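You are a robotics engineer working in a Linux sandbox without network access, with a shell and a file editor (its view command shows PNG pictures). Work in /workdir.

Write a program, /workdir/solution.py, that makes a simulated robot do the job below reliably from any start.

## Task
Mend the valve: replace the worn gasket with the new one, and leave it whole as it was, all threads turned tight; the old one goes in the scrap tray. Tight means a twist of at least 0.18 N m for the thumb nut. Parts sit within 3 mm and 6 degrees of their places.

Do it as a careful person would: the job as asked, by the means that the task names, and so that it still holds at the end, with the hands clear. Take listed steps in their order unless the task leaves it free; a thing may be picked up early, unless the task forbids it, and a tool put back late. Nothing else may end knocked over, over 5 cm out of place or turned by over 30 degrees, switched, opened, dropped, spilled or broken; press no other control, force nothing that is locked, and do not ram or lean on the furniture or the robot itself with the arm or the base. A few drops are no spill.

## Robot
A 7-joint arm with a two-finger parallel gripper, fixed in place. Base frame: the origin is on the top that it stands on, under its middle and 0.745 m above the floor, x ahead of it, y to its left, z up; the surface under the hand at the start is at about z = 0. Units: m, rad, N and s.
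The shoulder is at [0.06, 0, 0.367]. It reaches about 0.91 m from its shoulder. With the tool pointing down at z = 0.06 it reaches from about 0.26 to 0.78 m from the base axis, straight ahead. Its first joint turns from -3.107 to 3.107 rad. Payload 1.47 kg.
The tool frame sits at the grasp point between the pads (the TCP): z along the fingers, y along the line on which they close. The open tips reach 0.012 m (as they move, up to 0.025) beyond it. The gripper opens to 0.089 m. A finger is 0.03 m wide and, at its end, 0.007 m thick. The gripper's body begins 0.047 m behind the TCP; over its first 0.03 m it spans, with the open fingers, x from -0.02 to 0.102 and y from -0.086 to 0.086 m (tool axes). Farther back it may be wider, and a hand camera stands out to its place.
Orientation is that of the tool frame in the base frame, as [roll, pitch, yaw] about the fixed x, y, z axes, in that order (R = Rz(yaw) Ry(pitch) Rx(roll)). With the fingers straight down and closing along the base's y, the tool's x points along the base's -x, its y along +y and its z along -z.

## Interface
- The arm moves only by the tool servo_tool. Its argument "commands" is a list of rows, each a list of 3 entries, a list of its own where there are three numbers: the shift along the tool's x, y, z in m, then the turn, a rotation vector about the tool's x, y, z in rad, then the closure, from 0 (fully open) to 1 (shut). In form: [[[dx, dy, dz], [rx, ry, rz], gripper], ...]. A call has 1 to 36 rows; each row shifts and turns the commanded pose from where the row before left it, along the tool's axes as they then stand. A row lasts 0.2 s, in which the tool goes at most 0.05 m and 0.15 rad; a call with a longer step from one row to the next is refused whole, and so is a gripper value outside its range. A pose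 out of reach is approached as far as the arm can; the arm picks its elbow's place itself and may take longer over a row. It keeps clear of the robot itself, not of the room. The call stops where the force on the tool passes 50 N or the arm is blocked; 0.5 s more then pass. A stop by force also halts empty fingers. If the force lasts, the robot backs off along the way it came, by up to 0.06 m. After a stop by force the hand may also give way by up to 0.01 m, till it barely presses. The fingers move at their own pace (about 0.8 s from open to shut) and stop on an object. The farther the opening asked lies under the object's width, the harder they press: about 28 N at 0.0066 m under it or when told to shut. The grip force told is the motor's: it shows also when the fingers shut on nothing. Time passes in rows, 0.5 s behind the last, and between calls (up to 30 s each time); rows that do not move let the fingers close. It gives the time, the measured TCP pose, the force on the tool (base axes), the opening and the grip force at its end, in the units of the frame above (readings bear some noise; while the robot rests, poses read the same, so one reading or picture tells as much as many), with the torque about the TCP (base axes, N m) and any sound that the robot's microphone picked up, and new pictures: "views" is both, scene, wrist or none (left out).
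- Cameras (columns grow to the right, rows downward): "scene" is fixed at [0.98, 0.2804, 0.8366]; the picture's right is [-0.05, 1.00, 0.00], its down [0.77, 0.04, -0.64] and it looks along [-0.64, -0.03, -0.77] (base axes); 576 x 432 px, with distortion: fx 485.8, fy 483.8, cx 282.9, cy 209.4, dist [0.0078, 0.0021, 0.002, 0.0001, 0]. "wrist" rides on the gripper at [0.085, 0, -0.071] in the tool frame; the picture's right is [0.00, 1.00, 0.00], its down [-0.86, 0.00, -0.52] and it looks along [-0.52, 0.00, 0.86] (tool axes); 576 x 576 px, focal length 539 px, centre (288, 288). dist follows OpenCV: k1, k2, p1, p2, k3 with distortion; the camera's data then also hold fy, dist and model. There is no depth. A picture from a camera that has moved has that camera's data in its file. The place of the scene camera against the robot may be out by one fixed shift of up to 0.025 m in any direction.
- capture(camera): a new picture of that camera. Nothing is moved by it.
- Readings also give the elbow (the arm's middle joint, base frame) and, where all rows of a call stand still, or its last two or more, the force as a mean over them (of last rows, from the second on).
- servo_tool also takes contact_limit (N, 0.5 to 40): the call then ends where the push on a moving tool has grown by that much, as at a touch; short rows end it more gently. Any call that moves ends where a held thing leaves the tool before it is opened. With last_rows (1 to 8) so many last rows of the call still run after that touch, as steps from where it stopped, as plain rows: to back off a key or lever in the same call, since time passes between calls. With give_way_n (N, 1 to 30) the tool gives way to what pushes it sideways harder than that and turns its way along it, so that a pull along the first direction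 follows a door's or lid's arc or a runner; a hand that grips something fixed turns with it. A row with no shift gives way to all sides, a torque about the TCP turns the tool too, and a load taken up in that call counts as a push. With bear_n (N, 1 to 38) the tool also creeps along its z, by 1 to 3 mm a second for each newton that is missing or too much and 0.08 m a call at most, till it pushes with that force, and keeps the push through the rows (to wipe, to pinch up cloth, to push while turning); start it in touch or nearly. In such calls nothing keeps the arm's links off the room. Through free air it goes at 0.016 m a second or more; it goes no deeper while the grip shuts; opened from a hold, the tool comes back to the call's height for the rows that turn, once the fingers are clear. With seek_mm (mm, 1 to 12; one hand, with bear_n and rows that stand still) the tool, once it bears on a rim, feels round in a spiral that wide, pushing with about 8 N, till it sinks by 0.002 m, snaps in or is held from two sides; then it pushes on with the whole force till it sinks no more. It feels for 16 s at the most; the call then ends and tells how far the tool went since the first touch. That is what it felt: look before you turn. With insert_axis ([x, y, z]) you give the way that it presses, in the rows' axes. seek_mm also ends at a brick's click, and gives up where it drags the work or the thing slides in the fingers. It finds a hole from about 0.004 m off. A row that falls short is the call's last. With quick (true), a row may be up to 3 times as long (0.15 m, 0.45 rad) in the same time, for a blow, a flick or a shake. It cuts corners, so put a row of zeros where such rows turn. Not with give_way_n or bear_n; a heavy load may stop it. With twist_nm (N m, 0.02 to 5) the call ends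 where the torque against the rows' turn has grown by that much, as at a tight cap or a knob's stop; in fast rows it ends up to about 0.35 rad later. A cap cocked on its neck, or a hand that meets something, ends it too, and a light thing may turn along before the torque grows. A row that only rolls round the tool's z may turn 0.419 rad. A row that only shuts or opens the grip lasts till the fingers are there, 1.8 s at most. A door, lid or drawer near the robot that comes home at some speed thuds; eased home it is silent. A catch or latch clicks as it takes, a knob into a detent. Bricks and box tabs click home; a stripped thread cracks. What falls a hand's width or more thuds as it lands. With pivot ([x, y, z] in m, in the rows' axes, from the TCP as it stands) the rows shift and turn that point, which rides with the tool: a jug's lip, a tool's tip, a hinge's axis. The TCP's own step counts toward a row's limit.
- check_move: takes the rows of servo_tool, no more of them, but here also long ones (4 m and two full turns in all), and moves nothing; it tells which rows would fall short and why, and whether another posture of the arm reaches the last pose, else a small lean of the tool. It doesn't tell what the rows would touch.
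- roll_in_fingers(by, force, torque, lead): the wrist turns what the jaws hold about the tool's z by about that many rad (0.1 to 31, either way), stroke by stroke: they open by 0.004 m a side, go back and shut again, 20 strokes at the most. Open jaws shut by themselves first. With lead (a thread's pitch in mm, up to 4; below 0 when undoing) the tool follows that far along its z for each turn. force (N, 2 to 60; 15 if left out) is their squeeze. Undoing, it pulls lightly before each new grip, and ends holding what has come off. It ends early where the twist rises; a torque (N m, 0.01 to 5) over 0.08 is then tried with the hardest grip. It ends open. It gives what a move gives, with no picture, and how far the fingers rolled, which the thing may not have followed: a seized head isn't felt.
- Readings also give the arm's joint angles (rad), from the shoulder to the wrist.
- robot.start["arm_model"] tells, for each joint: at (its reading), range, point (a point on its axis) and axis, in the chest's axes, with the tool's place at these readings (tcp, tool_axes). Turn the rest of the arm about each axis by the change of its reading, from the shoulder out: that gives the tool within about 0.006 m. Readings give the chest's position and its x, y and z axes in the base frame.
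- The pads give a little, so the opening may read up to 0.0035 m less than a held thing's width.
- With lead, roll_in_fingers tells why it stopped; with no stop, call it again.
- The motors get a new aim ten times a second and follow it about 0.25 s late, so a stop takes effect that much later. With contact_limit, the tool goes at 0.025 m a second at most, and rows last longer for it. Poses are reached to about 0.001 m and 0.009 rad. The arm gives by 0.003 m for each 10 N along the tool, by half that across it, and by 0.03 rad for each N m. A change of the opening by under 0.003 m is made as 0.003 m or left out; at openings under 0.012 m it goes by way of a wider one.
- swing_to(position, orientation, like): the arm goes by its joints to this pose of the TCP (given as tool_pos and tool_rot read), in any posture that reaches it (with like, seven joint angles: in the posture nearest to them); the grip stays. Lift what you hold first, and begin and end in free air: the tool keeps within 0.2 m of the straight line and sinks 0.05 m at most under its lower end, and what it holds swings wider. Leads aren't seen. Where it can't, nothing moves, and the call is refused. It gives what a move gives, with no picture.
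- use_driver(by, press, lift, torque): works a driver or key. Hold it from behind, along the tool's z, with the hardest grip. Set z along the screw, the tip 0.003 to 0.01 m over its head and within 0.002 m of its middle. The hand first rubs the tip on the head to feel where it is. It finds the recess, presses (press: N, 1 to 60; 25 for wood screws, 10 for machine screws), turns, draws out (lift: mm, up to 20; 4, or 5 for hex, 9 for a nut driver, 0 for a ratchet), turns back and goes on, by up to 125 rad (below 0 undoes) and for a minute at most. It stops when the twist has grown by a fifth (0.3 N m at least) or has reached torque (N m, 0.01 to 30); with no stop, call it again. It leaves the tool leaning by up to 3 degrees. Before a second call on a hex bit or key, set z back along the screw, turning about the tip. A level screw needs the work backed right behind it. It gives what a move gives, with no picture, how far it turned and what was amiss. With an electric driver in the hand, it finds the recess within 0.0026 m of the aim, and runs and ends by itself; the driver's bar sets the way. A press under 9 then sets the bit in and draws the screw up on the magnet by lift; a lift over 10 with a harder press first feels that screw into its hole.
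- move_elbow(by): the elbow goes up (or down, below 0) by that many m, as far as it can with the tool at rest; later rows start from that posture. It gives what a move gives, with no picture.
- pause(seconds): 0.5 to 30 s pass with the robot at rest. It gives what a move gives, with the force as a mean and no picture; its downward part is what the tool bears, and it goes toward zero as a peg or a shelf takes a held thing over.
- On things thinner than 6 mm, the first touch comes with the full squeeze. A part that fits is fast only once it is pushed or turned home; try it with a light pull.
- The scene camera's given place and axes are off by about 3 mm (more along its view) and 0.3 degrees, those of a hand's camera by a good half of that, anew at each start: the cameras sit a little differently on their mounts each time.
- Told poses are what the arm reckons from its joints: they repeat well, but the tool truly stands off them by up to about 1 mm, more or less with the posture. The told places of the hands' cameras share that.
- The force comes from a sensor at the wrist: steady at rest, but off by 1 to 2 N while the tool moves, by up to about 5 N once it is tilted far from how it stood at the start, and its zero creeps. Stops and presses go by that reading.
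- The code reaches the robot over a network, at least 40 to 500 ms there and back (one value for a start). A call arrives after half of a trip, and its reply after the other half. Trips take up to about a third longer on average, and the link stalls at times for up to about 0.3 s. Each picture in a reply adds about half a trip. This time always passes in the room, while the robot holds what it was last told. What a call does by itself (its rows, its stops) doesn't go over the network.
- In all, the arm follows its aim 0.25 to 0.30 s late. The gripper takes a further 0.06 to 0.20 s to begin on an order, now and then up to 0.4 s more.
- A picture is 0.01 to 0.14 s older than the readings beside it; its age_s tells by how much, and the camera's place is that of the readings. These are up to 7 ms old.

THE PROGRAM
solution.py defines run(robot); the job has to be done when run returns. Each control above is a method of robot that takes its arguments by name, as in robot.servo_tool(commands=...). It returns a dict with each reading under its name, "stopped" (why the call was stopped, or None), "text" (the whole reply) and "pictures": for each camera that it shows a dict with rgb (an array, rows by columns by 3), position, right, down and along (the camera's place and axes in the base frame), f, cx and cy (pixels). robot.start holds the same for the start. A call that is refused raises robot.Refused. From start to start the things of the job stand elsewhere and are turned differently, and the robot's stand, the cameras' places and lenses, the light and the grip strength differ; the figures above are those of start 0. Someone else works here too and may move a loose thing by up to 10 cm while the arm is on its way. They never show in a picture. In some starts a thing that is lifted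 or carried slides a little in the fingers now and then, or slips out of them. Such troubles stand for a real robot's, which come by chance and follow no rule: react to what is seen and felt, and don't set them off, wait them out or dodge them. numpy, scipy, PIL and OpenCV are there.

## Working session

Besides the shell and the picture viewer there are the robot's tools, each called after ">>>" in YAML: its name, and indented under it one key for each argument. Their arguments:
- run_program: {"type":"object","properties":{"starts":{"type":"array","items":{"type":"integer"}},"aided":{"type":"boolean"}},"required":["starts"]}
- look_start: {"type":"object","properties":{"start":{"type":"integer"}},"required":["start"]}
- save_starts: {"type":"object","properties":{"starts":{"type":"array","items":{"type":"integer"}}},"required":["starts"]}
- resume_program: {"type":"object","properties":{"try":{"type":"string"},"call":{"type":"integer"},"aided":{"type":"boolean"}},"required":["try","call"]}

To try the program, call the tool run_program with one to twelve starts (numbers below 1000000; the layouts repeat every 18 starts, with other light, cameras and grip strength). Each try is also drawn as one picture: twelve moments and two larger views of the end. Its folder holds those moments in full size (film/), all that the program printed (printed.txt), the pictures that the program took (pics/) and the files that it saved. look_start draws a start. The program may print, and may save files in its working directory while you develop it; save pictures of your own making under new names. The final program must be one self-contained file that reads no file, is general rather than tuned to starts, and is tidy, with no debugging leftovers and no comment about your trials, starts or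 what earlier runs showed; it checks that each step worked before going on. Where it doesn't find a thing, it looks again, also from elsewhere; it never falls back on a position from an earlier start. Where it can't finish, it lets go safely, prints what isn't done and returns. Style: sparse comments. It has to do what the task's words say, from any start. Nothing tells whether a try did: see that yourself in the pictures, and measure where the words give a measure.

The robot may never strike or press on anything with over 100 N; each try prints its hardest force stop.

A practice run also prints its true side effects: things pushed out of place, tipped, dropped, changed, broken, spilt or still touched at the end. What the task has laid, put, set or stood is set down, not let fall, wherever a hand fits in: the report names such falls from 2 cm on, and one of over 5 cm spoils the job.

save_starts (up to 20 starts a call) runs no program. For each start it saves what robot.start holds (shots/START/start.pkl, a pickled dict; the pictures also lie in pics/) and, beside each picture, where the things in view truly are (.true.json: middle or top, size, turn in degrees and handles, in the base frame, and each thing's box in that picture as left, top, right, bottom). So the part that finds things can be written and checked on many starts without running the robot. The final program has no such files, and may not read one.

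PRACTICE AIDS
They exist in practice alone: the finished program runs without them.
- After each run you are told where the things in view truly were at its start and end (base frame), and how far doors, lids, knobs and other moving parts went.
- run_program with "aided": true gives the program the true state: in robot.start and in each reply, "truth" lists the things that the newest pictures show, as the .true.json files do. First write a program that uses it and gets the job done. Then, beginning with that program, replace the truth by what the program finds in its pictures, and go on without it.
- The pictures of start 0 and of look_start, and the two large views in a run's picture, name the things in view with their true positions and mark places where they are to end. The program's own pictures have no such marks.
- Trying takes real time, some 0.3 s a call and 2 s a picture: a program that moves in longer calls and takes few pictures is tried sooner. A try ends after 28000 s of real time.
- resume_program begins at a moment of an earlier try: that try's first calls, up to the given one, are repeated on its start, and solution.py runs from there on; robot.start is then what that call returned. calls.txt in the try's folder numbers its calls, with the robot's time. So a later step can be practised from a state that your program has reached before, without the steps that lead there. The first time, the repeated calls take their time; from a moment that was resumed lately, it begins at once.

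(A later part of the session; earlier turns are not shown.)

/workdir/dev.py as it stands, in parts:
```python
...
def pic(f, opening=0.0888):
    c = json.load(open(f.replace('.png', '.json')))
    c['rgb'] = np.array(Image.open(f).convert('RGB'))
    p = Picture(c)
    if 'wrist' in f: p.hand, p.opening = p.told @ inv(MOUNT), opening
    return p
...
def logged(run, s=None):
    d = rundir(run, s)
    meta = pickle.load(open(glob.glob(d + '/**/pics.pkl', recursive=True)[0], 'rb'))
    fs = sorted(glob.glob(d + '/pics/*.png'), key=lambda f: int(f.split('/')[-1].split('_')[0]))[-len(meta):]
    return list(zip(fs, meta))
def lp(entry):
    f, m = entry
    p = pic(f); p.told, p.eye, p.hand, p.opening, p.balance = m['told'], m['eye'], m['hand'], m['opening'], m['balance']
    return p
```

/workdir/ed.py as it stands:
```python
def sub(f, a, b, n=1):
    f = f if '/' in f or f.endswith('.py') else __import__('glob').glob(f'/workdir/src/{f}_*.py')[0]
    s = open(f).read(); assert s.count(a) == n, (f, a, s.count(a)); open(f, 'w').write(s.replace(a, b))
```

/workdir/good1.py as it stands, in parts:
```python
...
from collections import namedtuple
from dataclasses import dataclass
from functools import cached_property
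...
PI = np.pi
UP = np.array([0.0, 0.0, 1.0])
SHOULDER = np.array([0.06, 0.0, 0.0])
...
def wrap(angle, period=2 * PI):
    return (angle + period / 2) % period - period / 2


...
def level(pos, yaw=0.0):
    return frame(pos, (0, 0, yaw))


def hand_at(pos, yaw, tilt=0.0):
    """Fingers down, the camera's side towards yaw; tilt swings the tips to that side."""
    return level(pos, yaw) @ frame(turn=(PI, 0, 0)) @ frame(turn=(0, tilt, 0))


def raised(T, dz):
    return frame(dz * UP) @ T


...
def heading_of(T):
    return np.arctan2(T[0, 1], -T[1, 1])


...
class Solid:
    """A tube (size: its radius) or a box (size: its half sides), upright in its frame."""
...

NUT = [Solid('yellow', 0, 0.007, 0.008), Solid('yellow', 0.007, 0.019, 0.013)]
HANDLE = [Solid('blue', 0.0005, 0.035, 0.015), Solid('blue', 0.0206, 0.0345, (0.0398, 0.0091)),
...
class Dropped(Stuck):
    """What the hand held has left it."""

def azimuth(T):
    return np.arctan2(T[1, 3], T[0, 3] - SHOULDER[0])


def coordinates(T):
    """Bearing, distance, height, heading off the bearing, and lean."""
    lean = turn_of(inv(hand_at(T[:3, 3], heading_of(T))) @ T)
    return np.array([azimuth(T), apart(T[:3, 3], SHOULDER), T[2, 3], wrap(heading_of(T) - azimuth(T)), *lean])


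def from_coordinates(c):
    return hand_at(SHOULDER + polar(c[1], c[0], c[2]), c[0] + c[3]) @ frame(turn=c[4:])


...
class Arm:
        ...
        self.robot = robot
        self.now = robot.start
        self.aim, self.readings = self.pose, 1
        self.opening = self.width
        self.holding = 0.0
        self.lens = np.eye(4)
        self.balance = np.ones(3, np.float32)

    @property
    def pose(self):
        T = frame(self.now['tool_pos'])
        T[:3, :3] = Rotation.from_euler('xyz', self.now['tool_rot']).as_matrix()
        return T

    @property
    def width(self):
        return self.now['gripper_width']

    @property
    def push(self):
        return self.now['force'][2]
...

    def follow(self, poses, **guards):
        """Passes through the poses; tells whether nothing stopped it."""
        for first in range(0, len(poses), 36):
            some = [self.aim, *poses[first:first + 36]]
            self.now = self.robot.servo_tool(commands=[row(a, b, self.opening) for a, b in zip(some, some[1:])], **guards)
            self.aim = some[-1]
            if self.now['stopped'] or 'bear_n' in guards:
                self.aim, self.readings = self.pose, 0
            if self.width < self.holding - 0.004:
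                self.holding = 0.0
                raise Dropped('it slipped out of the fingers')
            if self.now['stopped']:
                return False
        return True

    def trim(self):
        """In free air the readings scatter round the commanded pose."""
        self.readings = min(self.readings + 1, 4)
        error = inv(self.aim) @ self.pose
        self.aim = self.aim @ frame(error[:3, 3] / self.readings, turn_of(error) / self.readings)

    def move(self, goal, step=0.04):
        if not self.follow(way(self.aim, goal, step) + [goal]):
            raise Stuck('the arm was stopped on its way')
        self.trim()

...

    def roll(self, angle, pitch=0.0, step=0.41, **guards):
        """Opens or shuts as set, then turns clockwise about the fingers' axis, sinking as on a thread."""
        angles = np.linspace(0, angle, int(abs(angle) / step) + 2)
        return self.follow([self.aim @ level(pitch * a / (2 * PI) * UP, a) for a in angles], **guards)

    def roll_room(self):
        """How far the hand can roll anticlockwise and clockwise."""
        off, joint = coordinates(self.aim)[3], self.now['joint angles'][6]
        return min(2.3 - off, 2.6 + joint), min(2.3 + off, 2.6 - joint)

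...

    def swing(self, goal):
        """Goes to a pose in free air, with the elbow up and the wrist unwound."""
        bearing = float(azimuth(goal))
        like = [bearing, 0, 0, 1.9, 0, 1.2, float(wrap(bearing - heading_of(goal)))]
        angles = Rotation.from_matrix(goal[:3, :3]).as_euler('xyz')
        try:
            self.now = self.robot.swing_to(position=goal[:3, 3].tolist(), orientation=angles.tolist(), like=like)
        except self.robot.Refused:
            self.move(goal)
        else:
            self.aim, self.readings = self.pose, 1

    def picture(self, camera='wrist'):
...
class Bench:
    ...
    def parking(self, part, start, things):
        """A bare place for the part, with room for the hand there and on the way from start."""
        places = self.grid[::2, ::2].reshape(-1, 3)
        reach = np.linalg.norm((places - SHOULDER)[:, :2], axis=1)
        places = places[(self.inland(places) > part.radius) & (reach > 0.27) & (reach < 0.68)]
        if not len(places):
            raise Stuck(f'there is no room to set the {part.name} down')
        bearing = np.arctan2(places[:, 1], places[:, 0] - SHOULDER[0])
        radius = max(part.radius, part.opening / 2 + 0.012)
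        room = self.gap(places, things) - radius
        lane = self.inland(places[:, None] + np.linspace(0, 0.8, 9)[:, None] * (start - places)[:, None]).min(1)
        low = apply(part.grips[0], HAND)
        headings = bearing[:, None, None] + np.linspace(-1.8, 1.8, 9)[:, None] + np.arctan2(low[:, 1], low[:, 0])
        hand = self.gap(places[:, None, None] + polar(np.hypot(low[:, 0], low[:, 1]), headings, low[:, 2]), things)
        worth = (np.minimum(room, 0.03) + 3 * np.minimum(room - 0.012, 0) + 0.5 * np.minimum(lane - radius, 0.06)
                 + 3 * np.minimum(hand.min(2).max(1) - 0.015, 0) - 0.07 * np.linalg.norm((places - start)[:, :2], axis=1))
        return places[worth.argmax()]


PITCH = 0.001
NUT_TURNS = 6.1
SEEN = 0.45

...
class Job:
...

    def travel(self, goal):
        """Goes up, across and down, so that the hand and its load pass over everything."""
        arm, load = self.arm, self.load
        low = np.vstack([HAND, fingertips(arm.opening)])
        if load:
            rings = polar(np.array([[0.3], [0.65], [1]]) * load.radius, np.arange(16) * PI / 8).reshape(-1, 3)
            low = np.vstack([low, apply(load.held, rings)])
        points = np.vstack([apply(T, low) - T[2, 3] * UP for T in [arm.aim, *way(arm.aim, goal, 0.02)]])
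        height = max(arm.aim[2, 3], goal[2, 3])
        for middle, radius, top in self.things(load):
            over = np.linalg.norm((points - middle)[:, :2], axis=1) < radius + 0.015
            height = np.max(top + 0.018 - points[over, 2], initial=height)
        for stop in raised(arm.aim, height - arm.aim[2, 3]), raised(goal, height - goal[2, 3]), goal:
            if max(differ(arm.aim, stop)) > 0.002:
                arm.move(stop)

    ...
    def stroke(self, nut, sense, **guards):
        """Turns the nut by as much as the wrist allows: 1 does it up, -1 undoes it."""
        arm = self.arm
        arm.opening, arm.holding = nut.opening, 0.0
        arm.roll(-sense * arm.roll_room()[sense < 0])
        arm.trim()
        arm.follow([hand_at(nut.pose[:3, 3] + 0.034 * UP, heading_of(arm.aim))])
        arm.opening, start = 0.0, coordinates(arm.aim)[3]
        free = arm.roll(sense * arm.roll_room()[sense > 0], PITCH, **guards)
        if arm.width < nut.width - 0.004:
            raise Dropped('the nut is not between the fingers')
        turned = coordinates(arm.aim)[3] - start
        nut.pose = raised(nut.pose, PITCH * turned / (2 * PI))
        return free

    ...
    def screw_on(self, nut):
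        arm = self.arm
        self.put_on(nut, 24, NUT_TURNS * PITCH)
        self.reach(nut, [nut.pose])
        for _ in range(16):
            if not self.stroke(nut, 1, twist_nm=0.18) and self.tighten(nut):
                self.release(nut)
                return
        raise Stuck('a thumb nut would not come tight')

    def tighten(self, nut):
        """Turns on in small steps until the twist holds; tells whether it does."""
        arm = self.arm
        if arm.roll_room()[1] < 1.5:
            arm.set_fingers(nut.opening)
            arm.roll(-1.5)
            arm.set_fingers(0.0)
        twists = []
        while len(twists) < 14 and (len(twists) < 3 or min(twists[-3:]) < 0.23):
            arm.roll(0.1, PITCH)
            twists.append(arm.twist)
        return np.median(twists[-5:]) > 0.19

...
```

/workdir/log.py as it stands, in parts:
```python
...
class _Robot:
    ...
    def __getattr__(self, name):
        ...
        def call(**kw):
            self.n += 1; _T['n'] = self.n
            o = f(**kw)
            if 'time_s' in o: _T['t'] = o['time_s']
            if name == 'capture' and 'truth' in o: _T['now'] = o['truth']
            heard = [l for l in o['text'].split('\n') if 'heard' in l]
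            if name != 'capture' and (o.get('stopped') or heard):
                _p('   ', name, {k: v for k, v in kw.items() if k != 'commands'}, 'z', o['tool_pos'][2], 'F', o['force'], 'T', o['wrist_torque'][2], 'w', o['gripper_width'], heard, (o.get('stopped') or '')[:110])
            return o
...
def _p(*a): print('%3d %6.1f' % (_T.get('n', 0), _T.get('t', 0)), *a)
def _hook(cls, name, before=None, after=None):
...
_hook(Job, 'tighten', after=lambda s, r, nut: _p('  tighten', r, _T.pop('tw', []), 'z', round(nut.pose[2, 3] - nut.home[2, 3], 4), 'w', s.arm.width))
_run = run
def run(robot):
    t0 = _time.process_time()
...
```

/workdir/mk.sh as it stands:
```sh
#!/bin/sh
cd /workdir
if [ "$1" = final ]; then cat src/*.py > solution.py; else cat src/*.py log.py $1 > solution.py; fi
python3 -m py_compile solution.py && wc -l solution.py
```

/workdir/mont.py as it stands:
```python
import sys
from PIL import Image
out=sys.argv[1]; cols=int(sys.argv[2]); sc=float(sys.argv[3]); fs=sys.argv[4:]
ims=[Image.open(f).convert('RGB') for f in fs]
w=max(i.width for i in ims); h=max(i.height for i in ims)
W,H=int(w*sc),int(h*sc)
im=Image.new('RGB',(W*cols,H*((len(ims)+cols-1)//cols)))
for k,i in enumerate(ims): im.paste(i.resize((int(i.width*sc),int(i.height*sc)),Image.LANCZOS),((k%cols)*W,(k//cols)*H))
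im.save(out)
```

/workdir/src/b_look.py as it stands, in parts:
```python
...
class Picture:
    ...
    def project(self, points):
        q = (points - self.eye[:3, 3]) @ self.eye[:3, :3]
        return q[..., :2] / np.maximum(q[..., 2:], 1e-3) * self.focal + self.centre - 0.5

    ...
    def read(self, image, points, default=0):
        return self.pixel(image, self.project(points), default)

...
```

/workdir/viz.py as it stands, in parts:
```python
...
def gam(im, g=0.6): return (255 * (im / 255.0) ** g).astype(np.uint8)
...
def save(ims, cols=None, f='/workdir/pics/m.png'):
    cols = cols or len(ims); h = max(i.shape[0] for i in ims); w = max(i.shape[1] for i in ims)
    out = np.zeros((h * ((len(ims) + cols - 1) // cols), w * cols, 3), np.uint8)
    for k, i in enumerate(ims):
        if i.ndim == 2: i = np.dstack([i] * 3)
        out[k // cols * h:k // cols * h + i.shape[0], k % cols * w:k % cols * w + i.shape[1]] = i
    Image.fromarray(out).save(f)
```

>>> resume_program:
  try: "022_start15"
  call: 223
  aided: true

```text
start 15: the program ran to its end; ended at 480 s after 4 calls; force stops 0; side effects: valve gasket worn is still touched; picture: runs/023_start15/film.png
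truly, at the start (base frame, m): new gasket middle [0.687, -0.006, 0.005], turned -159.0 degrees; valve lid middle [0.5, 0.099, 0.1], turned 0.0 degrees; thumb nut middle [0.5, 0.161, 0.095], turned 0.0 degrees; thumb nut middle [0.434, 0.047, 0.096], turned 0.0 degrees; thumb nut middle [0.566, 0.047, 0.096], turned 0.0 degrees; valve handle middle [0.5, 0.085, 0.145], turned 0.0 degrees; valve scrap top [0.865, 0.15, 0.004], turned 0.0 degrees
truly, at the end (base frame, m): new gasket middle [0.687, -0.006, 0.005], turned -159.0 degrees; valve rotor middle [0.35, -0.015, 0.043], turned -22.0 degrees; valve spring middle [0.349, -0.014, 0.021], turned -22.0 degrees; thrust washer middle [0.349, -0.014, 0.034], turned -22.0 degrees; valve lid middle [0.285, 0.158, 0.02], turned 20.0 degrees; thumb nut middle [0.399, 0.245, 0.01], turned 81.0 degrees; thumb nut middle [0.6, -0.075, 0.01], turned 14.0 degrees; valve handle middle [0.66, 0.155, 0.018], turned -40.0 degrees; worn gasket middle [0.823, 0.141, 0.159], turned 29.0 degrees; valve scrap top [0.865, 0.15, 0.004], turned 0.0 degrees; scrap tray middle [0.865, 0.15, 0.011], turned 0.0 degrees; leaflet middle [0.632, 0.429, 0.133], turned 6.0 degrees
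[-2.939, -0.805, 3.054, 1.721, -0.356, -0.202, 0.367]
would fall short: row 1, 2, 3, 4, 5 (row 1: joint 3 at its end (1 is at the shoulder); short by 0.005 m and 0.035 rad; another posture of the arm reaches the last pose)
5 time_s: 479.3
tool_pos: [0.7865, 0.1359, 0.1793]
tool_rot: [-3.138, -0.787, 0.176]
force: [-0.3, 0.3, 0.1]
wrist_torque: [-0.01, 0.07, -0.01]
gripper_width: 0.0068
grip_force: 28.0
joint angles: [-2.978, -0.812, 3.074, 1.672, -0.552, -0.152, 0.539]
elbow: [0.306, 0.0368, 0.531]
out of reach, approached as far as the arm can: row 1 (row 1: joint 3 at its end (1 is at the shoulder); short by 0.005 m and 0.035 rad)
joints allow a turn about the tool's z of: [2.618, -4.014]
chest position: [-0.0001, -0.0001, 0.3669]
chest axes: [[1.0, 0.0, 0.0], [0.0, 1.0, 0.0], [0.0, 0.0, 1.0]] dict_keys(['stopped', 'text', 'time_s', 'tool_pos', 'tool_rot', 'force', 'wrist_torque', 'gripper_width', 'grip_force', 'joint angles', 'elbow', 'out of reach, approached as far as the arm can', "joints allow a turn about the tool's z of", 'chest position', 'chest axes', 'truth', 'pictures']) None
would fall short: row 1, 2, 3 (row 1: joint 3 at its end (1 is at the shoulder); short by 0.012 m and 0.035 rad; another posture of the arm reaches the last pose)
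5 time_s: 480.4
tool_pos: [0.7874, 0.1352, 0.1747]
tool_rot: [3.134, -0.78, 0.175]
force: [0.0, 0.0, 0.1]
wrist_torque: [0.01, 0.08, 0.01]
gripper_width: 0.0068
grip_force: 28.0
joint angles: [-2.958, -0.824, 3.054, 1.663, -0.541, -0.147, 0.545]
elbow: [0.3072, 0.0411, 0.528]
out of reach, approached as far as the arm can: row 1 (row 1: joint 3 at its end (1 is at the shoulder); short by 0.012 m and 0.035 rad)
joints allow a turn about the tool's z of: [2.618, -4.014]
chest position: [-0.0001, -0.0001, 0.3669]
chest axes: [[1.0, 0.0, 0.0], [0.0, 1.0, 0.0], [0.0, 0.0, 1.0]] dict_keys(['stopped', 'text', 'time_s', 'tool_pos', 'tool_rot', 'force', 'wrist_torque', 'gripper_width', 'grip_force', 'joint angles', 'elbow', 'out of reach, approached as far as the arm can', "joints allow a turn about the tool's z of", 'chest position', 'chest axes', 'truth', 'pictures']) None
```

```bash
cd /workdir
python3 - <<'E'
from ed import sub
sub('e', '''            self.aim = some[-1]
            if self.now['stopped'] or 'bear_n' in guards:
                self.aim, self.readings = self.pose, 0
            if self.width < self.holding - 0.004:
                self.holding = 0.0
                raise Dropped('it slipped out of the fingers')
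            if self.now['stopped']:
                return False
        return True
''', '''            self.aim, short = some[-1], 'out of reach' in self.now['text']
            if short or self.now['stopped'] or 'bear_n' in guards:
                self.aim, self.readings = self.pose, 0
            if self.width < self.holding - 0.004:
                self.holding = 0.0
                raise Dropped('it slipped out of the fingers')
            if short:
                raise Cramped('a pose is out of reach')
            if self.now['stopped']:
                return False
        return True
''')
sub('e', '''def azimuth(T):''', '''class Cramped(Stuck):
    """The arm cannot get there in its present posture."""


def azimuth(T):''')
sub('e', '''    def follow(self''', '''    @property
    def twisted(self):
        return abs(self.now['joint angles'][2]) > 1.5

    def follow(self''')
sub('e', '''    def swing(self, goal):
        """Goes to a pose in free air, with the elbow up and the wrist unwound."""
        bearing = float(azimuth(goal))
        like = [bearing, 0, 0, 1.9, 0, 1.2, float(wrap(bearing - heading_of(goal)))]
        angles = Rotation.from_matrix(goal[:3, :3]).as_euler('xyz')
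        try:
            self.now = self.robot.swing_to(position=goal[:3, 3].tolist(), orientation=angles.tolist(), like=like)
        except self.robot.Refused:
            self.move(goal)
        else:
            self.aim, self.readings = self.pose, 1
''', '''    def untwist(self, station):
        """Takes up the plain elbow-up posture at a pose high in free air."""
        with suppress(Cramped):
            self.move(raised(self.aim, max(station[2, 3] - self.aim[2, 3], 0)))
        with suppress(Cramped):
            self.move(station)
        bearing = float(azimuth(station))
        like = [bearing, 0, 0, 1.9, 0, 1.2, float(wrap(bearing - heading_of(station)))]
        angles = Rotation.from_matrix(station[:3, :3]).as_euler('xyz')
        with suppress(self.robot.Refused):
            self.now = self.robot.swing_to(position=station[:3, 3].tolist(), orientation=angles.tolist(), like=like)
        self.aim, self.readings = self.pose, 1
''')
sub('a', "from dataclasses", "from contextlib import suppress\nfrom dataclasses")
sub('g', '''    def travel(self, goal):
        """Goes up''', '''    def travel(self, goal):
        """Gets the hand to the goal, by way of a change of posture if the arm winds itself up."""
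        with suppress(Cramped):
            self.cross(goal)
            if not self.arm.twisted:
                return
        bearing, _, _, _, *lean = coordinates(self.arm.aim)
        if self.valve is not None:
            bearing = azimuth(self.valve)
        self.arm.untwist(from_coordinates([bearing, 0.38 + 0.2 * lean[1], 0.32, 0, *lean]))
        self.cross(goal)

    def cross(self, goal):
        """Goes up''')
sub('g', '''        arm.roll(-sense * arm.roll_room()[sense < 0])
        arm.trim()
        arm.aim, start = arm.aim, arm.aim
''' if False else '''        arm.roll(-sense * arm.roll_room()[sense < 0])
        arm.trim()
        arm.follow([hand_at(nut.pose[:3, 3] + 0.034 * UP, heading_of(arm.aim))])
''', '''        arm.roll(-sense * arm.roll_room()[sense < 0], start=hand_at(nut.pose[:3, 3] + 0.034 * UP, heading_of(arm.aim)))
        arm.trim()
''')
sub('e', '''    def roll(self, angle, pitch=0.0, step=0.41, **guards):
        """Opens or shuts as set, then turns clockwise about the fingers' axis, sinking as on a thread."""
        angles = np.linspace(0, angle, int(abs(angle) / step) + 2)
        return self.follow([self.aim @ level(pitch * a / (2 * PI) * UP, a) for a in angles], **guards)
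''', '''    def roll(self, angle, pitch=0.0, step=0.41, start=None, **guards):
        """Opens or shuts as set, then turns clockwise about the fingers' axis, sinking as on a thread."""
        start = self.aim if start is None else start
        angles = np.linspace(0, angle, int(abs(angle) / step) + 2)
        return self.follow([self.aim] + [start @ level(pitch * a / (2 * PI) * UP, a) for a in angles], **guards)
''')
sub('g', '''            if not self.stroke(nut, 1, twist_nm=0.18) and self.tighten(nut):''', '''            step = 0.41 if nut.pose[2, 3] - nut.home[2, 3] > 1.2 * PITCH else 0.15
            if not self.stroke(nut, 1, step=step, twist_nm=0.18) and self.tighten(nut):''')
sub('g', '''        while len(twists) < 14 and (len(twists) < 3 or min(twists[-3:]) < 0.23):
            arm.roll(0.1, PITCH)
            twists.append(arm.twist)
        return np.median(twists[-5:]) > 0.19''', '''        while len(twists) < 18 and (len(twists) < 2 or min(twists[-2:]) < 0.27):
            arm.roll(0.07, PITCH)
            twists.append(arm.twist)
        return min(twists[-2:]) >= 0.27 or np.median(twists[-7:]) > 0.2''')
sub('g', "SEEN = 0.45", "SEEN = 0.35")
sub('d', "Solid('yellow', 0.007, 0.019, 0.013)]", "Solid('yellow', 0.007, 0.019, 0.013)]")
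sub('f', "- 0.07 * np.linalg.norm((places - start)[:, :2], axis=1))", "- 0.07 * np.linalg.norm((places - start)[:, :2], axis=1)\n                 - 0.1 * np.maximum(0.38 - np.linalg.norm((places - SHOULDER)[:, :2], axis=1), 0))")
sub('log.py', "if name != 'capture' and (o.get('stopped') or heard):", "heard += [l for l in o['text'].split('\\n') if 'out of reach' in l]\n            if name == 'swing_to': _p('SWING', o['joint angles'])\n            if name != 'capture' and (o.get('stopped') or heard):")
sub('log.py', "(o.get('stopped') or '')[:110])", "(o.get('stopped') or '').replace('the force on the tool changed by as much as was asked', 'touch').replace('the commanded pose', 'cp')[:90])")
sub('log.py', "_run = run\n", "_hook(Arm, 'untwist', before=lambda s, st: _p('UNTWIST', s.now['joint angles'], np.round(coordinates(s.aim), 2)))\n_hook(Job, 'travel', after=lambda s, r, g: _p('    at', np.round(coordinates(g)[[0, 1, 2, 3, 5]], 2), np.round(s.arm.now['joint angles'], 2)))\n_run = run\n")
E
./mk.sh
```

```text
1218 solution.py
```

>>> run_program:
  starts: [5,8,17,0]
  aided: true

```text
start 5: the program ran to its end; ended at 1189 s after 471 calls; force stops 0; side effects: none; picture: runs/024_start5/film.png
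truly, at the start (base frame, m): new gasket middle [0.383, -0.334, 0.005], turned 57.0 degrees; valve lid middle [0.247, -0.178, 0.1], turned -45.0 degrees; thumb nut middle [0.291, -0.134, 0.095], turned -45.0 degrees; thumb nut middle [0.164, -0.168, 0.096], turned -45.0 degrees; thumb nut middle [0.257, -0.261, 0.096], turned -45.0 degrees; valve handle middle [0.237, -0.187, 0.145], turned -45.0 degrees; valve scrap top [0.541, -0.399, 0.004], turned -45.0 degrees
truly, at the end (base frame, m): valve lid middle [0.247, -0.178, 0.1], turned -45.0 degrees; thumb nut middle [0.291, -0.134, 0.096], turned 141.0 degrees; thumb nut middle [0.164, -0.168, 0.096], turned 132.0 degrees; thumb nut middle [0.257, -0.261, 0.096], turned 3.0 degrees; valve handle middle [0.238, -0.187, 0.145], turned -45.0 degrees; worn gasket middle [0.546, -0.401, 0.009], turned 48.0 degrees; valve scrap top [0.542, -0.4, 0.004], turned -45.0 degrees; leaflet middle [0.426, 0.045, 0.133], turned -54.0 degrees
.0   see thumb nut #76 [0.89] shift 0.3 [257.7, -260.5, 92.8] [-0.0, -0.3, 165.0] | true [0.257, -0.261, 0.102] yaw 24.0 tilt 0 err [0.7, 0.5, 0.3] dyaw 0.0
421 1050.3     at [-0.92  0.33  0.18 -0.39 -0.  ] [-0.82 -0.21 -0.1   2.73 -0.04  0.63  0.42]
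422 1050.3   see thumb nut #77 [0.94] shift 0.3 [257.8, -260.2, 92.9] [-0.0, -0.3, 165.0] | true [0.257, -0.261, 0.102] yaw 24.0 tilt 0 err [0.9, 0.8, 0.4] dyaw 0.0
424 1052.5   see thumb nut #78 [0.89] shift 0.5 [257.8, -260.7, 92.6] [-0.0, -0.3, 165.0] | true [0.257, -0.261, 0.102] yaw 24.0 tilt 0 err [0.9, 0.3, 0.1] dyaw 0.0
443 1134.0     servo_tool {'twist_nm': 0.18} z 0.1197 F [0.8, 1.9, -0.5] T -0.1 w 0.0252 [] stopped in row 11: the torque grew by the amount asked; cp is now the measured one
445 1137.0   tighten True [0.34, 0.4] z 0.0003 w 0.0256
447 1140.4 CARRY handle
450 1147.2     at [-0.55  0.42  0.11 -0.5   0.  ] [-0.39  0.27 -0.14  2.44  0.09  0.42  0.44]
451 1147.2   see handle #79 [0.9] shift 0.6 [418.0, -216.9, 0.8] [0.1, -0.2, -59.9] | true [0.417, -0.217, 0.018] yaw -60.0 tilt 0 err [0.9, 0.1, 0.3] dyaw 0.1
453 1149.5   see handle #80 [0.86] shift 0.6 [418.0, -217.0, 0.2] [0.1, -0.2, -59.9] | true [0.417, -0.217, 0.018] yaw -60.0 tilt 0 err [1.0, 0.0, -0.3] dyaw 0.1
456 1155.1   hand handle #81 [0.83, 0.81] chg [0.4, 1.3, 0.2] [0.0, -0.6, -0.1] w 0.03 28.2 | true [0.418, -0.217, 0.018] yaw -60.0 tilt 0 err [1.1, 0.5, -0.0] dyaw 0.0
460 1163.4     at [-0.81  0.26  0.2   0.04 -0.01] [-0.54 -0.56 -0.32  2.92 -0.24  0.78  0.14]
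461 1163.4   hand handle #82 [0.69, 0.7] chg [-0.1, -0.1, 0.7] [0.1, 0.7, 0.1] w 0.03 27.9 | true [0.237, -0.188, 0.175] yaw -45.0 tilt 1 err [1.4, 0.8, 1.1] dyaw 0.3
463 1170.2     servo_tool {'contact_limit': 4} z 0.1714 F [-0.5, 0.2, 0.1] T 0.0 w 0.03 [] stopped in row 19: touch; cp now lies on the row's line, as far along as the tool got
463 1170.2   put True [239.2, -186.7, 130.0] [0.2, 0.1, -44.7] home [238.7, -186.4, 128.6] [0.1, 0.1, -44.7] q [-0.538, -0.457, -0.34, 2.967, -0.248, 0.625, 0.136]
466 1173.5   see handle #83 [0.85] shift 0.5 [238.9, -186.7, 129.7] [0.2, 0.1, -44.6] | true [0.238, -0.187, 0.146] yaw -45.0 tilt 0 err [0.9, 0.2, 1.2] dyaw 0.4
468 1180.4     servo_tool {'contact_limit': 3} z 0.188 F [-0.2, 0.0, -0.1] T 0.0 w 0.0 [] stopped in row 18: touch; cp now lies on the row's line, as far along as the tool got
469 1185.3     servo_tool {'bear_n': 38, 'give_way_n': 2} z 0.1869 F [-1.2, 0.4, 40.0] T 0.04 w 0.0 ['heard: snap'] 
471 1189.1 END cpu 27

start 8: the program ran to its end; ended at 491 s after 197 calls; force stops 1, the hardest at 50 N; side effects: valve lid is still touched; picture: runs/024_start8/film.png
truly, at the start (base frame, m): new gasket middle [0.463, -0.026, 0.005], turned 171.0 degrees; valve lid middle [0.3, 0.099, 0.1], turned 0.0 degrees; thumb nut middle [0.3, 0.161, 0.095], turned 0.0 degrees; thumb nut middle [0.234, 0.047, 0.096], turned 0.0 degrees; thumb nut middle [0.366, 0.047, 0.096], turned 0.0 degrees; valve handle middle [0.3, 0.085, 0.145], turned 0.0 degrees; valve scrap top [0.665, 0.15, 0.004], turned 0.0 degrees; leaflet middle [0.421, 0.4, 0.133], turned -14.0 degrees
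truly, at the end (base frame, m): new gasket middle [0.463, -0.026, 0.005], turned 171.0 degrees; valve rotor middle [0.3, 0.084, 0.106], turned 0.0 degrees; valve spring middle [0.301, 0.084, 0.084], turned 0.0 degrees; thrust washer middle [0.301, 0.085, 0.097], turned 0.0 degrees; valve lid middle [0.156, 0.255, 0.267], turned 45.0 degrees; thumb nut middle [0.32, 0.256, 0.01], turned 37.0 degrees; thumb nut middle [0.079, 0.386, 0.01], turned 138.0 degrees; thumb nut middle [0.53, 0.055, 0.01], turned 69.0 degrees; valve handle middle [0.59, -0.016, 0.018], turned 0.0 degrees; valve scrap top [0.665, 0.15, 0.004], turned 0.0 degrees; leaflet middle [0.421, 0.4, 0.133], turned -14.0 degrees
02 w 0.0251 [] stopped in row 9: touch; cp now lies on the row's line, as far along as the tool got
145  357.2   put True [78.3, 384.4, -0.3] [0.1, -0.2, -120.0] home [232.9, 46.6, 86.1] [0.0, -0.0, -0.1] q [1.557, 0.459, -0.023, 2.517, 0.072, 0.168, -0.36]
147  360.4 CARRY thumb nut
150  368.9     at [ 0.15  0.31  0.18 -0.67  0.  ] [ 0.66 -0.3  -0.56  2.8  -0.28  0.62  0.88]
151  368.9   see thumb nut #30 [0.98] shift 0.5 [364.3, 46.5, 86.3] [0.0, -0.0, -0.0] | true [0.366, 0.047, 0.096] yaw 0.0 tilt 0 err [-1.7, -0.5, -0.2] dyaw 0.0
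153  370.8   see thumb nut #31 [0.88] shift 0.4 [364.5, 46.3, 86.6] [0.0, -0.0, -0.0] | true [0.366, 0.047, 0.096] yaw 0.0 tilt 0 err [-1.5, -0.7, 0.1] dyaw 0.0
156  374.7   hand thumb nut #32 [0.89, 0.84] chg [-1.0, -1.0, -0.0] [-0.1, 0.0, 0.0] w 0.0251 27.8 | true [0.366, 0.047, 0.096] yaw 0.0 tilt 0 err [-1.3, -0.7, -0.0] dyaw 0.0
179  460.0     at [ 0.12  0.47  0.05 -0.11  0.  ] [ 0.2   0.56 -0.07  2.22  0.1   0.36  0.04]
180  460.0   hand thumb nut #33 [0.85, 0.86] chg [1.7, -1.1, -1.9] [0.3, 0.3, -0.0] w 0.0239 27.8 | true [0.527, 0.055, 0.02] yaw 69.0 tilt 0 err [-1.1, -0.8, 0.2] dyaw 0.0
182  464.2     servo_tool {'contact_limit': 4} z 0.0367 F [0.1, 0.2, -0.3] T 0.01 w 0.0239 [] stopped in row 9: touch; cp now lies on the row's line, as far along as the tool got
182  464.2   put True [528.6, 54.6, 0.3] [-0.1, 0.0, -139.7] home [364.8, 46.2, 86.5] [-0.1, -0.1, 0.3] q [0.188, 0.602, -0.063, 2.19, 0.11, 0.356, 0.028]
184  467.3 CARRY lid
186  471.9     at [ 0.34  0.25  0.19 -0.08 -0.  ] [ 0.34 -0.55  0.    2.97 -0.    0.72  0.08]
187  471.9   see lid #34 [0.82] shift 0.2 [298.6, 84.1, 79.9] [0.0, -0.0, -0.0] | true [0.3, 0.099, 0.1] yaw 0.0 tilt 0 err [-1.4, -0.9, -0.1] dyaw -0.0
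189  474.2   see lid #35 [0.76] shift 0.2 [298.7, 84.2, 79.9] [0.0, -0.0, -0.0] | true [0.3, 0.099, 0.1] yaw 0.0 tilt 0 err [-1.3, -0.8, -0.1] dyaw -0.0
192  479.3   hand lid #36 [0.66, 0.67] chg [0.4, 0.4, 0.1] [0.1, -0.3, -0.1] w 0.0479 27.4 | true [0.3, 0.099, 0.1] yaw 0.0 tilt 0 err [-1.5, -0.7, -0.2] dyaw -0.0
196  489.0     servo_tool {} z 0.0956 F [-0.1, 0.1, -1.8] T -0.01 w 0.0479 [] stopped in row 7: the force on the tool passed its limit at 50 N (the readings are from af
Stopped: the arm was stopped on its way. Not done: lift the lid off, lift the rotor out, put the worn gasket in the scrap tray, fit the new gasket, put the rotor back, put the lid back, do up nut 1, do up nut 2, do up nut 3, press the handle on.
197  491.4 END cpu 17

start 17: the program ran to its end; ended at 942 s after 439 calls; force stops 0; side effects: none; picture: runs/024_start17/film.png
truly, at the start (base frame, m): new gasket middle [0.294, 0.215, 0.005], turned -46.0 degrees; valve rotor middle [0.187, 0.308, 0.106], turned 45.0 degrees; valve lid middle [0.178, 0.317, 0.1], turned 45.0 degrees; thumb nut middle [0.134, 0.361, 0.095], turned 45.0 degrees; thumb nut middle [0.168, 0.234, 0.096], turned 45.0 degrees; thumb nut middle [0.261, 0.327, 0.096], turned 45.0 degrees; valve handle middle [0.187, 0.308, 0.145], turned 45.0 degrees; valve scrap top [0.4, 0.612, 0.004], turned 45.0 degrees
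truly, at the end (base frame, m): valve rotor middle [0.187, 0.308, 0.106], turned 44.0 degrees; valve lid middle [0.177, 0.318, 0.1], turned 45.0 degrees; thumb nut middle [0.134, 0.361, 0.096], turned -120.0 degrees; thumb nut middle [0.168, 0.234, 0.096], turned 138.0 degrees; thumb nut middle [0.261, 0.327, 0.096], turned 54.0 degrees; valve handle middle [0.187, 0.308, 0.145], turned 45.0 degrees; worn gasket middle [0.402, 0.615, 0.009], turned -72.0 degrees; valve scrap top [0.4, 0.612, 0.004], turned 45.0 degrees; leaflet middle [-0.03, 0.428, 0.133], turned 43.0 degrees
see thumb nut #73 [0.96] shift 0.2 [260.8, 327.9, 92.5] [-0.1, -0.1, -135.1] | true [0.261, 0.327, 0.102] yaw 79.0 tilt 0 err [-0.2, 0.9, 0.0] dyaw 0.0
387  820.1     at [ 1.02  0.38  0.18 -0.76 -0.  ] [ 1.44 -0.03 -0.42  2.54 -0.02  0.64  0.77]
388  820.1   see thumb nut #74 [0.98] shift 0.4 [260.7, 327.6, 92.6] [-0.1, -0.1, -135.1] | true [0.261, 0.327, 0.102] yaw 79.0 tilt 0 err [-0.3, 0.6, 0.1] dyaw 0.0
390  821.6   see thumb nut #75 [0.92] shift 0.3 [260.7, 327.9, 92.6] [-0.1, -0.1, -135.1] | true [0.261, 0.327, 0.102] yaw 79.0 tilt 0 err [-0.3, 0.9, 0.1] dyaw 0.0
409  894.6     servo_tool {'twist_nm': 0.18} z 0.1199 F [-0.3, -0.2, -0.4] T -0.16 w 0.024 [] stopped in row 10: the torque grew by the amount asked; cp is now the measured one
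413  899.4   tighten True [0.25, 0.25, 0.42, 0.43] z -0.0 w 0.024
415  902.2 CARRY handle
418  907.8     at [ 1.19  0.54  0.11 -0.14  0.  ] [ 1.3   0.55 -0.11  1.97  0.1   0.62  0.07]
419  907.8   see handle #76 [0.92] shift 0.7 [257.3, 498.8, 1.0] [0.1, -0.3, 60.1] | true [0.257, 0.498, 0.018] yaw 60.0 tilt 0 err [0.2, 0.8, 0.5] dyaw 0.1
421  909.5   see handle #77 [0.86] shift 0.4 [257.1, 498.5, 0.8] [0.1, -0.3, 60.1] | true [0.257, 0.498, 0.018] yaw 60.0 tilt 0 err [0.0, 0.4, 0.3] dyaw 0.1
424  913.7   hand handle #78 [0.81, 0.86] chg [0.0, 1.1, -0.2] [0.7, -0.2, -0.1] w 0.0299 28.0 | true [0.257, 0.498, 0.018] yaw 60.0 tilt 0 err [-0.7, 1.0, 0.3] dyaw -0.0
428  920.2     at [ 1.18  0.33  0.2  -0.39  0.  ] [ 1.35 -0.24 -0.18  2.7  -0.09  0.69  0.46]
429  920.2   hand handle #79 [0.78, 0.77] chg [0.3, -0.4, 0.2] [-0.0, 0.1, 0.3] w 0.0299 27.6 | true [0.188, 0.308, 0.175] yaw 45.0 tilt 1 err [0.1, 0.9, 1.1] dyaw 0.6
431  925.8     servo_tool {'contact_limit': 4} z 0.1718 F [1.1, -0.4, 0.7] T 0.0 w 0.0299 [] stopped in row 19: touch; cp now lies on the row's line, as far along as the tool got
431  925.8   put True [187.2, 308.9, 130.0] [0.0, -0.1, 45.1] home [186.8, 309.0, 128.9] [0.1, -0.1, 45.2] q [1.351, -0.154, -0.173, 2.719, -0.073, 0.576, 0.457]
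434  928.5   see handle #80 [0.9] shift 0.3 [187.0, 308.9, 129.8] [0.0, -0.1, 45.2] | true [0.187, 0.308, 0.146] yaw 45.0 tilt 0 err [-0.0, 0.8, 1.3] dyaw 0.2
436  934.4     servo_tool {'contact_limit': 3} z 0.1881 F [0.7, -0.2, 0.2] T 0.01 w 0.0 [] stopped in row 19: touch; cp now lies on the row's line, as far along as the tool got
437  939.0     servo_tool {'bear_n': 38, 'give_way_n': 2} z 0.1866 F [1.4, -1.0, 38.9] T 0.01 w 0.0 ['heard: snap'] 
439  942.1 END cpu 25

start 0: the program ran to its end; ended at 773 s after 367 calls; force stops 0; side effects: none; picture: runs/024_start0/film.png
truly, at the start (base frame, m): new gasket middle [0.493, 0.31, 0.005], turned -9.0 degrees; valve rotor middle [0.329, 0.308, 0.106], turned 45.0 degrees; valve lid middle [0.319, 0.317, 0.1], turned 45.0 degrees; thumb nut middle [0.275, 0.361, 0.095], turned 45.0 degrees; thumb nut middle [0.309, 0.234, 0.096], turned 45.0 degrees; thumb nut middle [0.402, 0.327, 0.096], turned 45.0 degrees; valve handle middle [0.329, 0.308, 0.145], turned 45.0 degrees; valve scrap top [0.626, 0.421, 0.004], turned -52.0 degrees; leaflet middle [0.194, 0.542, 0.133], turned 30.0 degrees
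truly, at the end (base frame, m): valve rotor middle [0.329, 0.308, 0.106], turned 44.0 degrees; valve lid middle [0.32, 0.317, 0.1], turned 45.0 degrees; thumb nut middle [0.275, 0.361, 0.096], turned -144.0 degrees; thumb nut middle [0.309, 0.234, 0.096], turned 155.0 degrees; thumb nut middle [-0.11, 0.269, 0.01], turned 108.0 degrees; valve handle middle [0.309, 0.128, 0.018], turned 0.0 degrees; worn gasket middle [0.627, 0.422, 0.009], turned -24.0 degrees; valve scrap top [0.627, 0.422, 0.004], turned -52.0 degrees
[-0.4, 0.5, 0.3] dyaw 0.0
319  653.4   see thumb nut #63 [0.75] shift 0.9 [-20.9, 289.0, 0.4] [0.2, -0.2, 0.1] | true [-0.02, 0.289, 0.01] yaw -146.0 tilt 0 err [-0.9, -0.0, -0.1] dyaw 0.0
322  657.0   hand thumb nut #64 [0.39, 0.39] chg [0.4, -0.2, -0.1] [-0.1, -0.1, -0.0] w 0.026 28.0 | true [-0.02, 0.289, 0.01] yaw -145.0 tilt 0 err [-0.5, -0.1, -0.2] dyaw 0.0
326  665.3     at [0.76 0.34 0.14 0.55 0.01] [ 0.57 -0.02  0.18  2.71  0.03  0.45 -0.58]
327  665.3   hand thumb nut #65 [0.5, 0.49] chg [-0.3, -0.2, -0.5] [-0.2, -0.0, -0.0] w 0.026 28.0 | true [0.309, 0.235, 0.116] yaw 169.0 tilt 1 err [-0.2, 0.5, -0.6] dyaw 0.0
329  668.9     servo_tool {'contact_limit': 4} z 0.1263 F [0.0, 0.3, 0.4] T -0.01 w 0.026 [] stopped in row 9: touch; cp now lies on the row's line, as far along as the tool got
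329  668.9   put True [309.3, 234.9, 91.6] [0.2, 0.3, -45.3] home [309.0, 235.1, 86.3] [0.3, -0.2, 44.6] q [0.571, 0.03, 0.18, 2.712, 0.014, 0.396, -0.569]
332  671.6   see thumb nut #66 [0.86] shift 0.5 [309.0, 234.9, 92.1] [0.2, 0.3, -45.3] | true [0.309, 0.234, 0.102] yaw 170.0 tilt 0 err [0.0, 0.9, -0.4] dyaw 0.0
334  673.8     at [0.76 0.34 0.18 0.55 0.01] [ 0.58 -0.17  0.18  2.69  0.07  0.62 -0.61]
335  673.8   see thumb nut #67 [0.85] shift 0.4 [309.3, 234.9, 92.3] [0.2, 0.3, -45.3] | true [0.309, 0.234, 0.102] yaw 170.0 tilt 0 err [0.3, 0.9, -0.2] dyaw 0.0
337  675.3   see thumb nut #68 [0.74] shift 0.4 [308.9, 234.8, 92.3] [0.2, 0.3, -45.3] | true [0.309, 0.234, 0.102] yaw 170.0 tilt 0 err [-0.1, 0.8, -0.2] dyaw 0.0
356  746.5     servo_tool {'twist_nm': 0.18} z 0.1201 F [0.0, 0.5, 0.2] T 0.0 w 0.0255 [] stopped in row 10: the torque grew by the amount asked; cp is now the measured one
358  748.8   tighten True [0.27, 0.31] z -0.0 w 0.026
360  751.6 CARRY thumb nut
362  758.4     servo_tool {} z 0.1911 F [0.3, 0.5, 0.2] T -0.01 w 0.038 ["out of reach, approached as far as the arm can: row 15 (row 15: the arm would meet the robot's body; short by 0.019 m and 0.052 rad)"] 
362  758.4 UNTWIST [2.627, -0.312, -0.628, 2.742, -0.288, 0.679, 1.539] [ 2.03  0.32  0.19 -1.33 -0.   -0.    0.  ]
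365  766.4 SWING [0.852, -0.286, 0.005, 2.356, -0.003, 1.079, 0.007]
366  772.1     servo_tool {} z 0.3192 F [0.4, 0.7, -0.1] T -0.01 w 0.038 ["out of reach, approached as far as the arm can: row 17 (row 17: the arm would meet the robot's body; short by 0.01 m and 0.0 rad)"] 
Stopped: a pose is out of reach. Not done: do up nut 3, press the handle on.
367  773.1 END cpu 24
```

```bash
cd /workdir && grep -h "valve \[" runs/024_*/printed.txt | cut -c1-330; tail -8 runs/024_start8/printed.txt | cut -c1-250; ls runs/024_start8/film | tr '\n' ' '; python3 mont.py pics/m.png 3 1.0 shots/8/pics/000_scene.png shots/0/pics/000_scene.png shots/5/pics/000_scene.png $(ls runs/024_start8/film/* | tail -1) $(ls runs/024_start0/film/* | tail -1) $(ls runs/024_start5/film/* | sed -n 8p)
```

```text
 21   42.4 valve [329.0, 308.8, -0.0] [0.0, -0.0, 44.7] lens [-0.1 -0.1 -0.2] [-0.4 -0.2 -0.3] tray [627.9, 424.0, 0.0] [0.0, -0.0, 36.0] new [493.6, 311.3, -0.1] [0.0, -0.0, 62.4] park [[-0.14, -0.11], [0.27, 0.02], [-0.26, 0.23], [-0.34, 0.28], [-0.16, 0.12], [0.18, 0.02]]
 21   42.5 valve [187.3, 308.2, 0.0] [0.0, -0.0, 45.1] lens [1.4 0.8 1.1] [-0.5  0.2 -0.2] tray [398.4, 613.2, 0.0] [0.0, -0.0, 48.0] new [294.2, 215.4, -0.1] [0.0, -0.0, 26.4] park [[0.18, 0.08], [0.25, 0.19], [0.1, -0.16], [0.25, 0.26], [0.2, -0.07], [0.37, -0.11]]
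 22   57.3 valve [238.0, -186.8, -0.0] [0.0, -0.0, -44.9] lens [-0.8  3.4  1.8] [-0.9 -0.1 -0.3] tray [544.5, -397.2, 0.0] [0.0, -0.0, 42.0] new [383.7, -333.6, -0.2] [0.0, -0.0, 57.5] park [[0.15, 0.11], [0.23, 0.09], [0.38, 0.22], [0.3, 0.22], [0.35, -0.13], [0.14, -0.11]]
 21   45.3 valve [298.6, 84.2, -0.0] [0.0, -0.0, -0.0] lens [-3.3  0.8 -0.9] [-0.4 -0.8  0.4] tray [664.3, 149.5, 0.0] [0.0, -0.0, 0.0] new [461.2, -26.7, -0.3] [0.0, -0.0, 27.6] park [[0.29, -0.1], [0.02, 0.17], [-0.22, 0.3], [0.23, -0.03], [-0.13, 0.17], [0.17, 0.06]]
184  467.3 CARRY lid
186  471.9     at [ 0.34  0.25  0.19 -0.08 -0.  ] [ 0.34 -0.55  0.    2.97 -0.    0.72  0.08]
187  471.9   see lid #34 [0.82] shift 0.2 [298.6, 84.1, 79.9] [0.0, -0.0, -0.0] | true [0.3, 0.099, 0.1] yaw 0.0 tilt 0 err [-1.4, -0.9, -0.1] dyaw -0.0
189  474.2   see lid #35 [0.76] shift 0.2 [298.7, 84.2, 79.9] [0.0, -0.0, -0.0] | true [0.3, 0.099, 0.1] yaw 0.0 tilt 0 err [-1.3, -0.8, -0.1] dyaw -0.0
192  479.3   hand lid #36 [0.66, 0.67] chg [0.4, 0.4, 0.1] [0.1, -0.3, -0.1] w 0.0479 27.4 | true [0.3, 0.099, 0.1] yaw 0.0 tilt 0 err [-1.5, -0.7, -0.2] dyaw -0.0
196  489.0     servo_tool {} z 0.0956 F [-0.1, 0.1, -1.8] T -0.01 w 0.0479 [] stopped in row 7: the force on the tool passed its limit at 50 N (the readings are from af
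Stopped: the arm was stopped on its way. Not done: lift the lid off, lift the rotor out, put the worn gasket in the scrap tray, fit the new gasket, put the rotor back, put the lid back, do up nut 1, do up nut 2, do up nut 3, press the handle on.
197  491.4 END cpu 17
00_0s.png 01_21s.png 02_56s.png 03_76s.png 04_103s.png 05_135s.png 06_170s.png 07_213s.png 08_268s.png 09_318s.png 10_395s.png 11_491s.png 
```

View /workdir/pics/m.png

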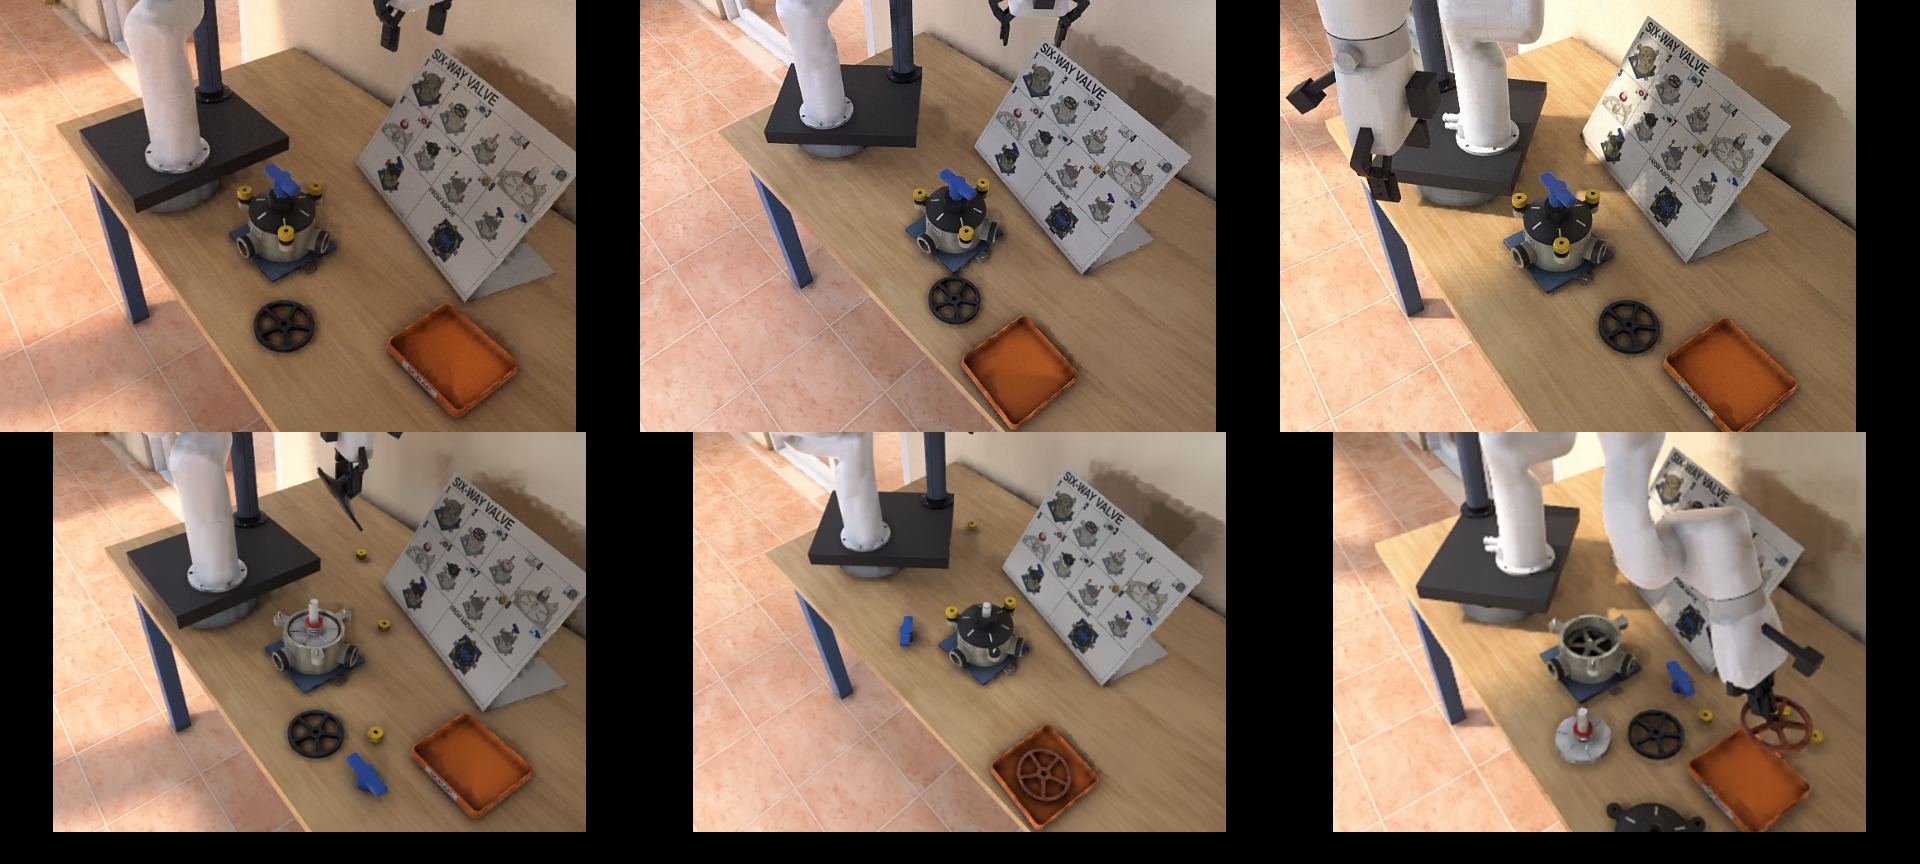

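```bash
cd /workdir && python3 - <<'E'
exec(open('/workdir/dev.py').read())
ims = []
for s, k in ((8, 1), (8, 4), (0, 1), (5, 1), (17, 1), (17, 4)):
    L = logged(24, s); p = lp(L[k])
    for z in (0.1,):
        a = np.arange(-0.3, 0.4, 0.001); X, Y = np.meshgrid(a, a[::-1])
        uv = p.project(np.stack([X, Y, 0 * X + z], -1)); im = gam(cv2.remap(p.rgb, uv[..., 0].astype(np.float32), uv[..., 1].astype(np.float32), cv2.INTER_LINEAR))
        for g in np.arange(-0.3, 0.4, 0.1):
            i = int(round((g + 0.3) / 0.001)); c = (255, 0, 0) if abs(g) < 1e-6 else (0, 255, 0)
            cv2.line(im, (i, 0), (i, 699), c, 1); cv2.line(im, (0, 699 - i), (699, 699 - i), c, 1)
        ims.append(cv2.resize(im, (560, 560), interpolation=cv2.INTER_AREA))
for s in (8, 0, 5):
    p = pic(f'shots/{s}/pics/000_scene.png')
    uv = p.project(np.stack([X, Y, 0 * X + 0.1], -1)); im = gam(cv2.remap(p.rgb, uv[..., 0].astype(np.float32), uv[..., 1].astype(np.float32), cv2.INTER_LINEAR))
    for g in np.arange(-0.3, 0.4, 0.1):
        i = int(round((g + 0.3) / 0.001)); c = (255, 0, 0) if abs(g) < 1e-6 else (0, 255, 0)
        cv2.line(im, (i, 0), (i, 699), c, 1); cv2.line(im, (0, 699 - i), (699, 699 - i), c, 1)
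    ims.append(cv2.resize(im, (560, 560), interpolation=cv2.INTER_AREA))
save(ims, 3)
E
```

```text
(no output)
```

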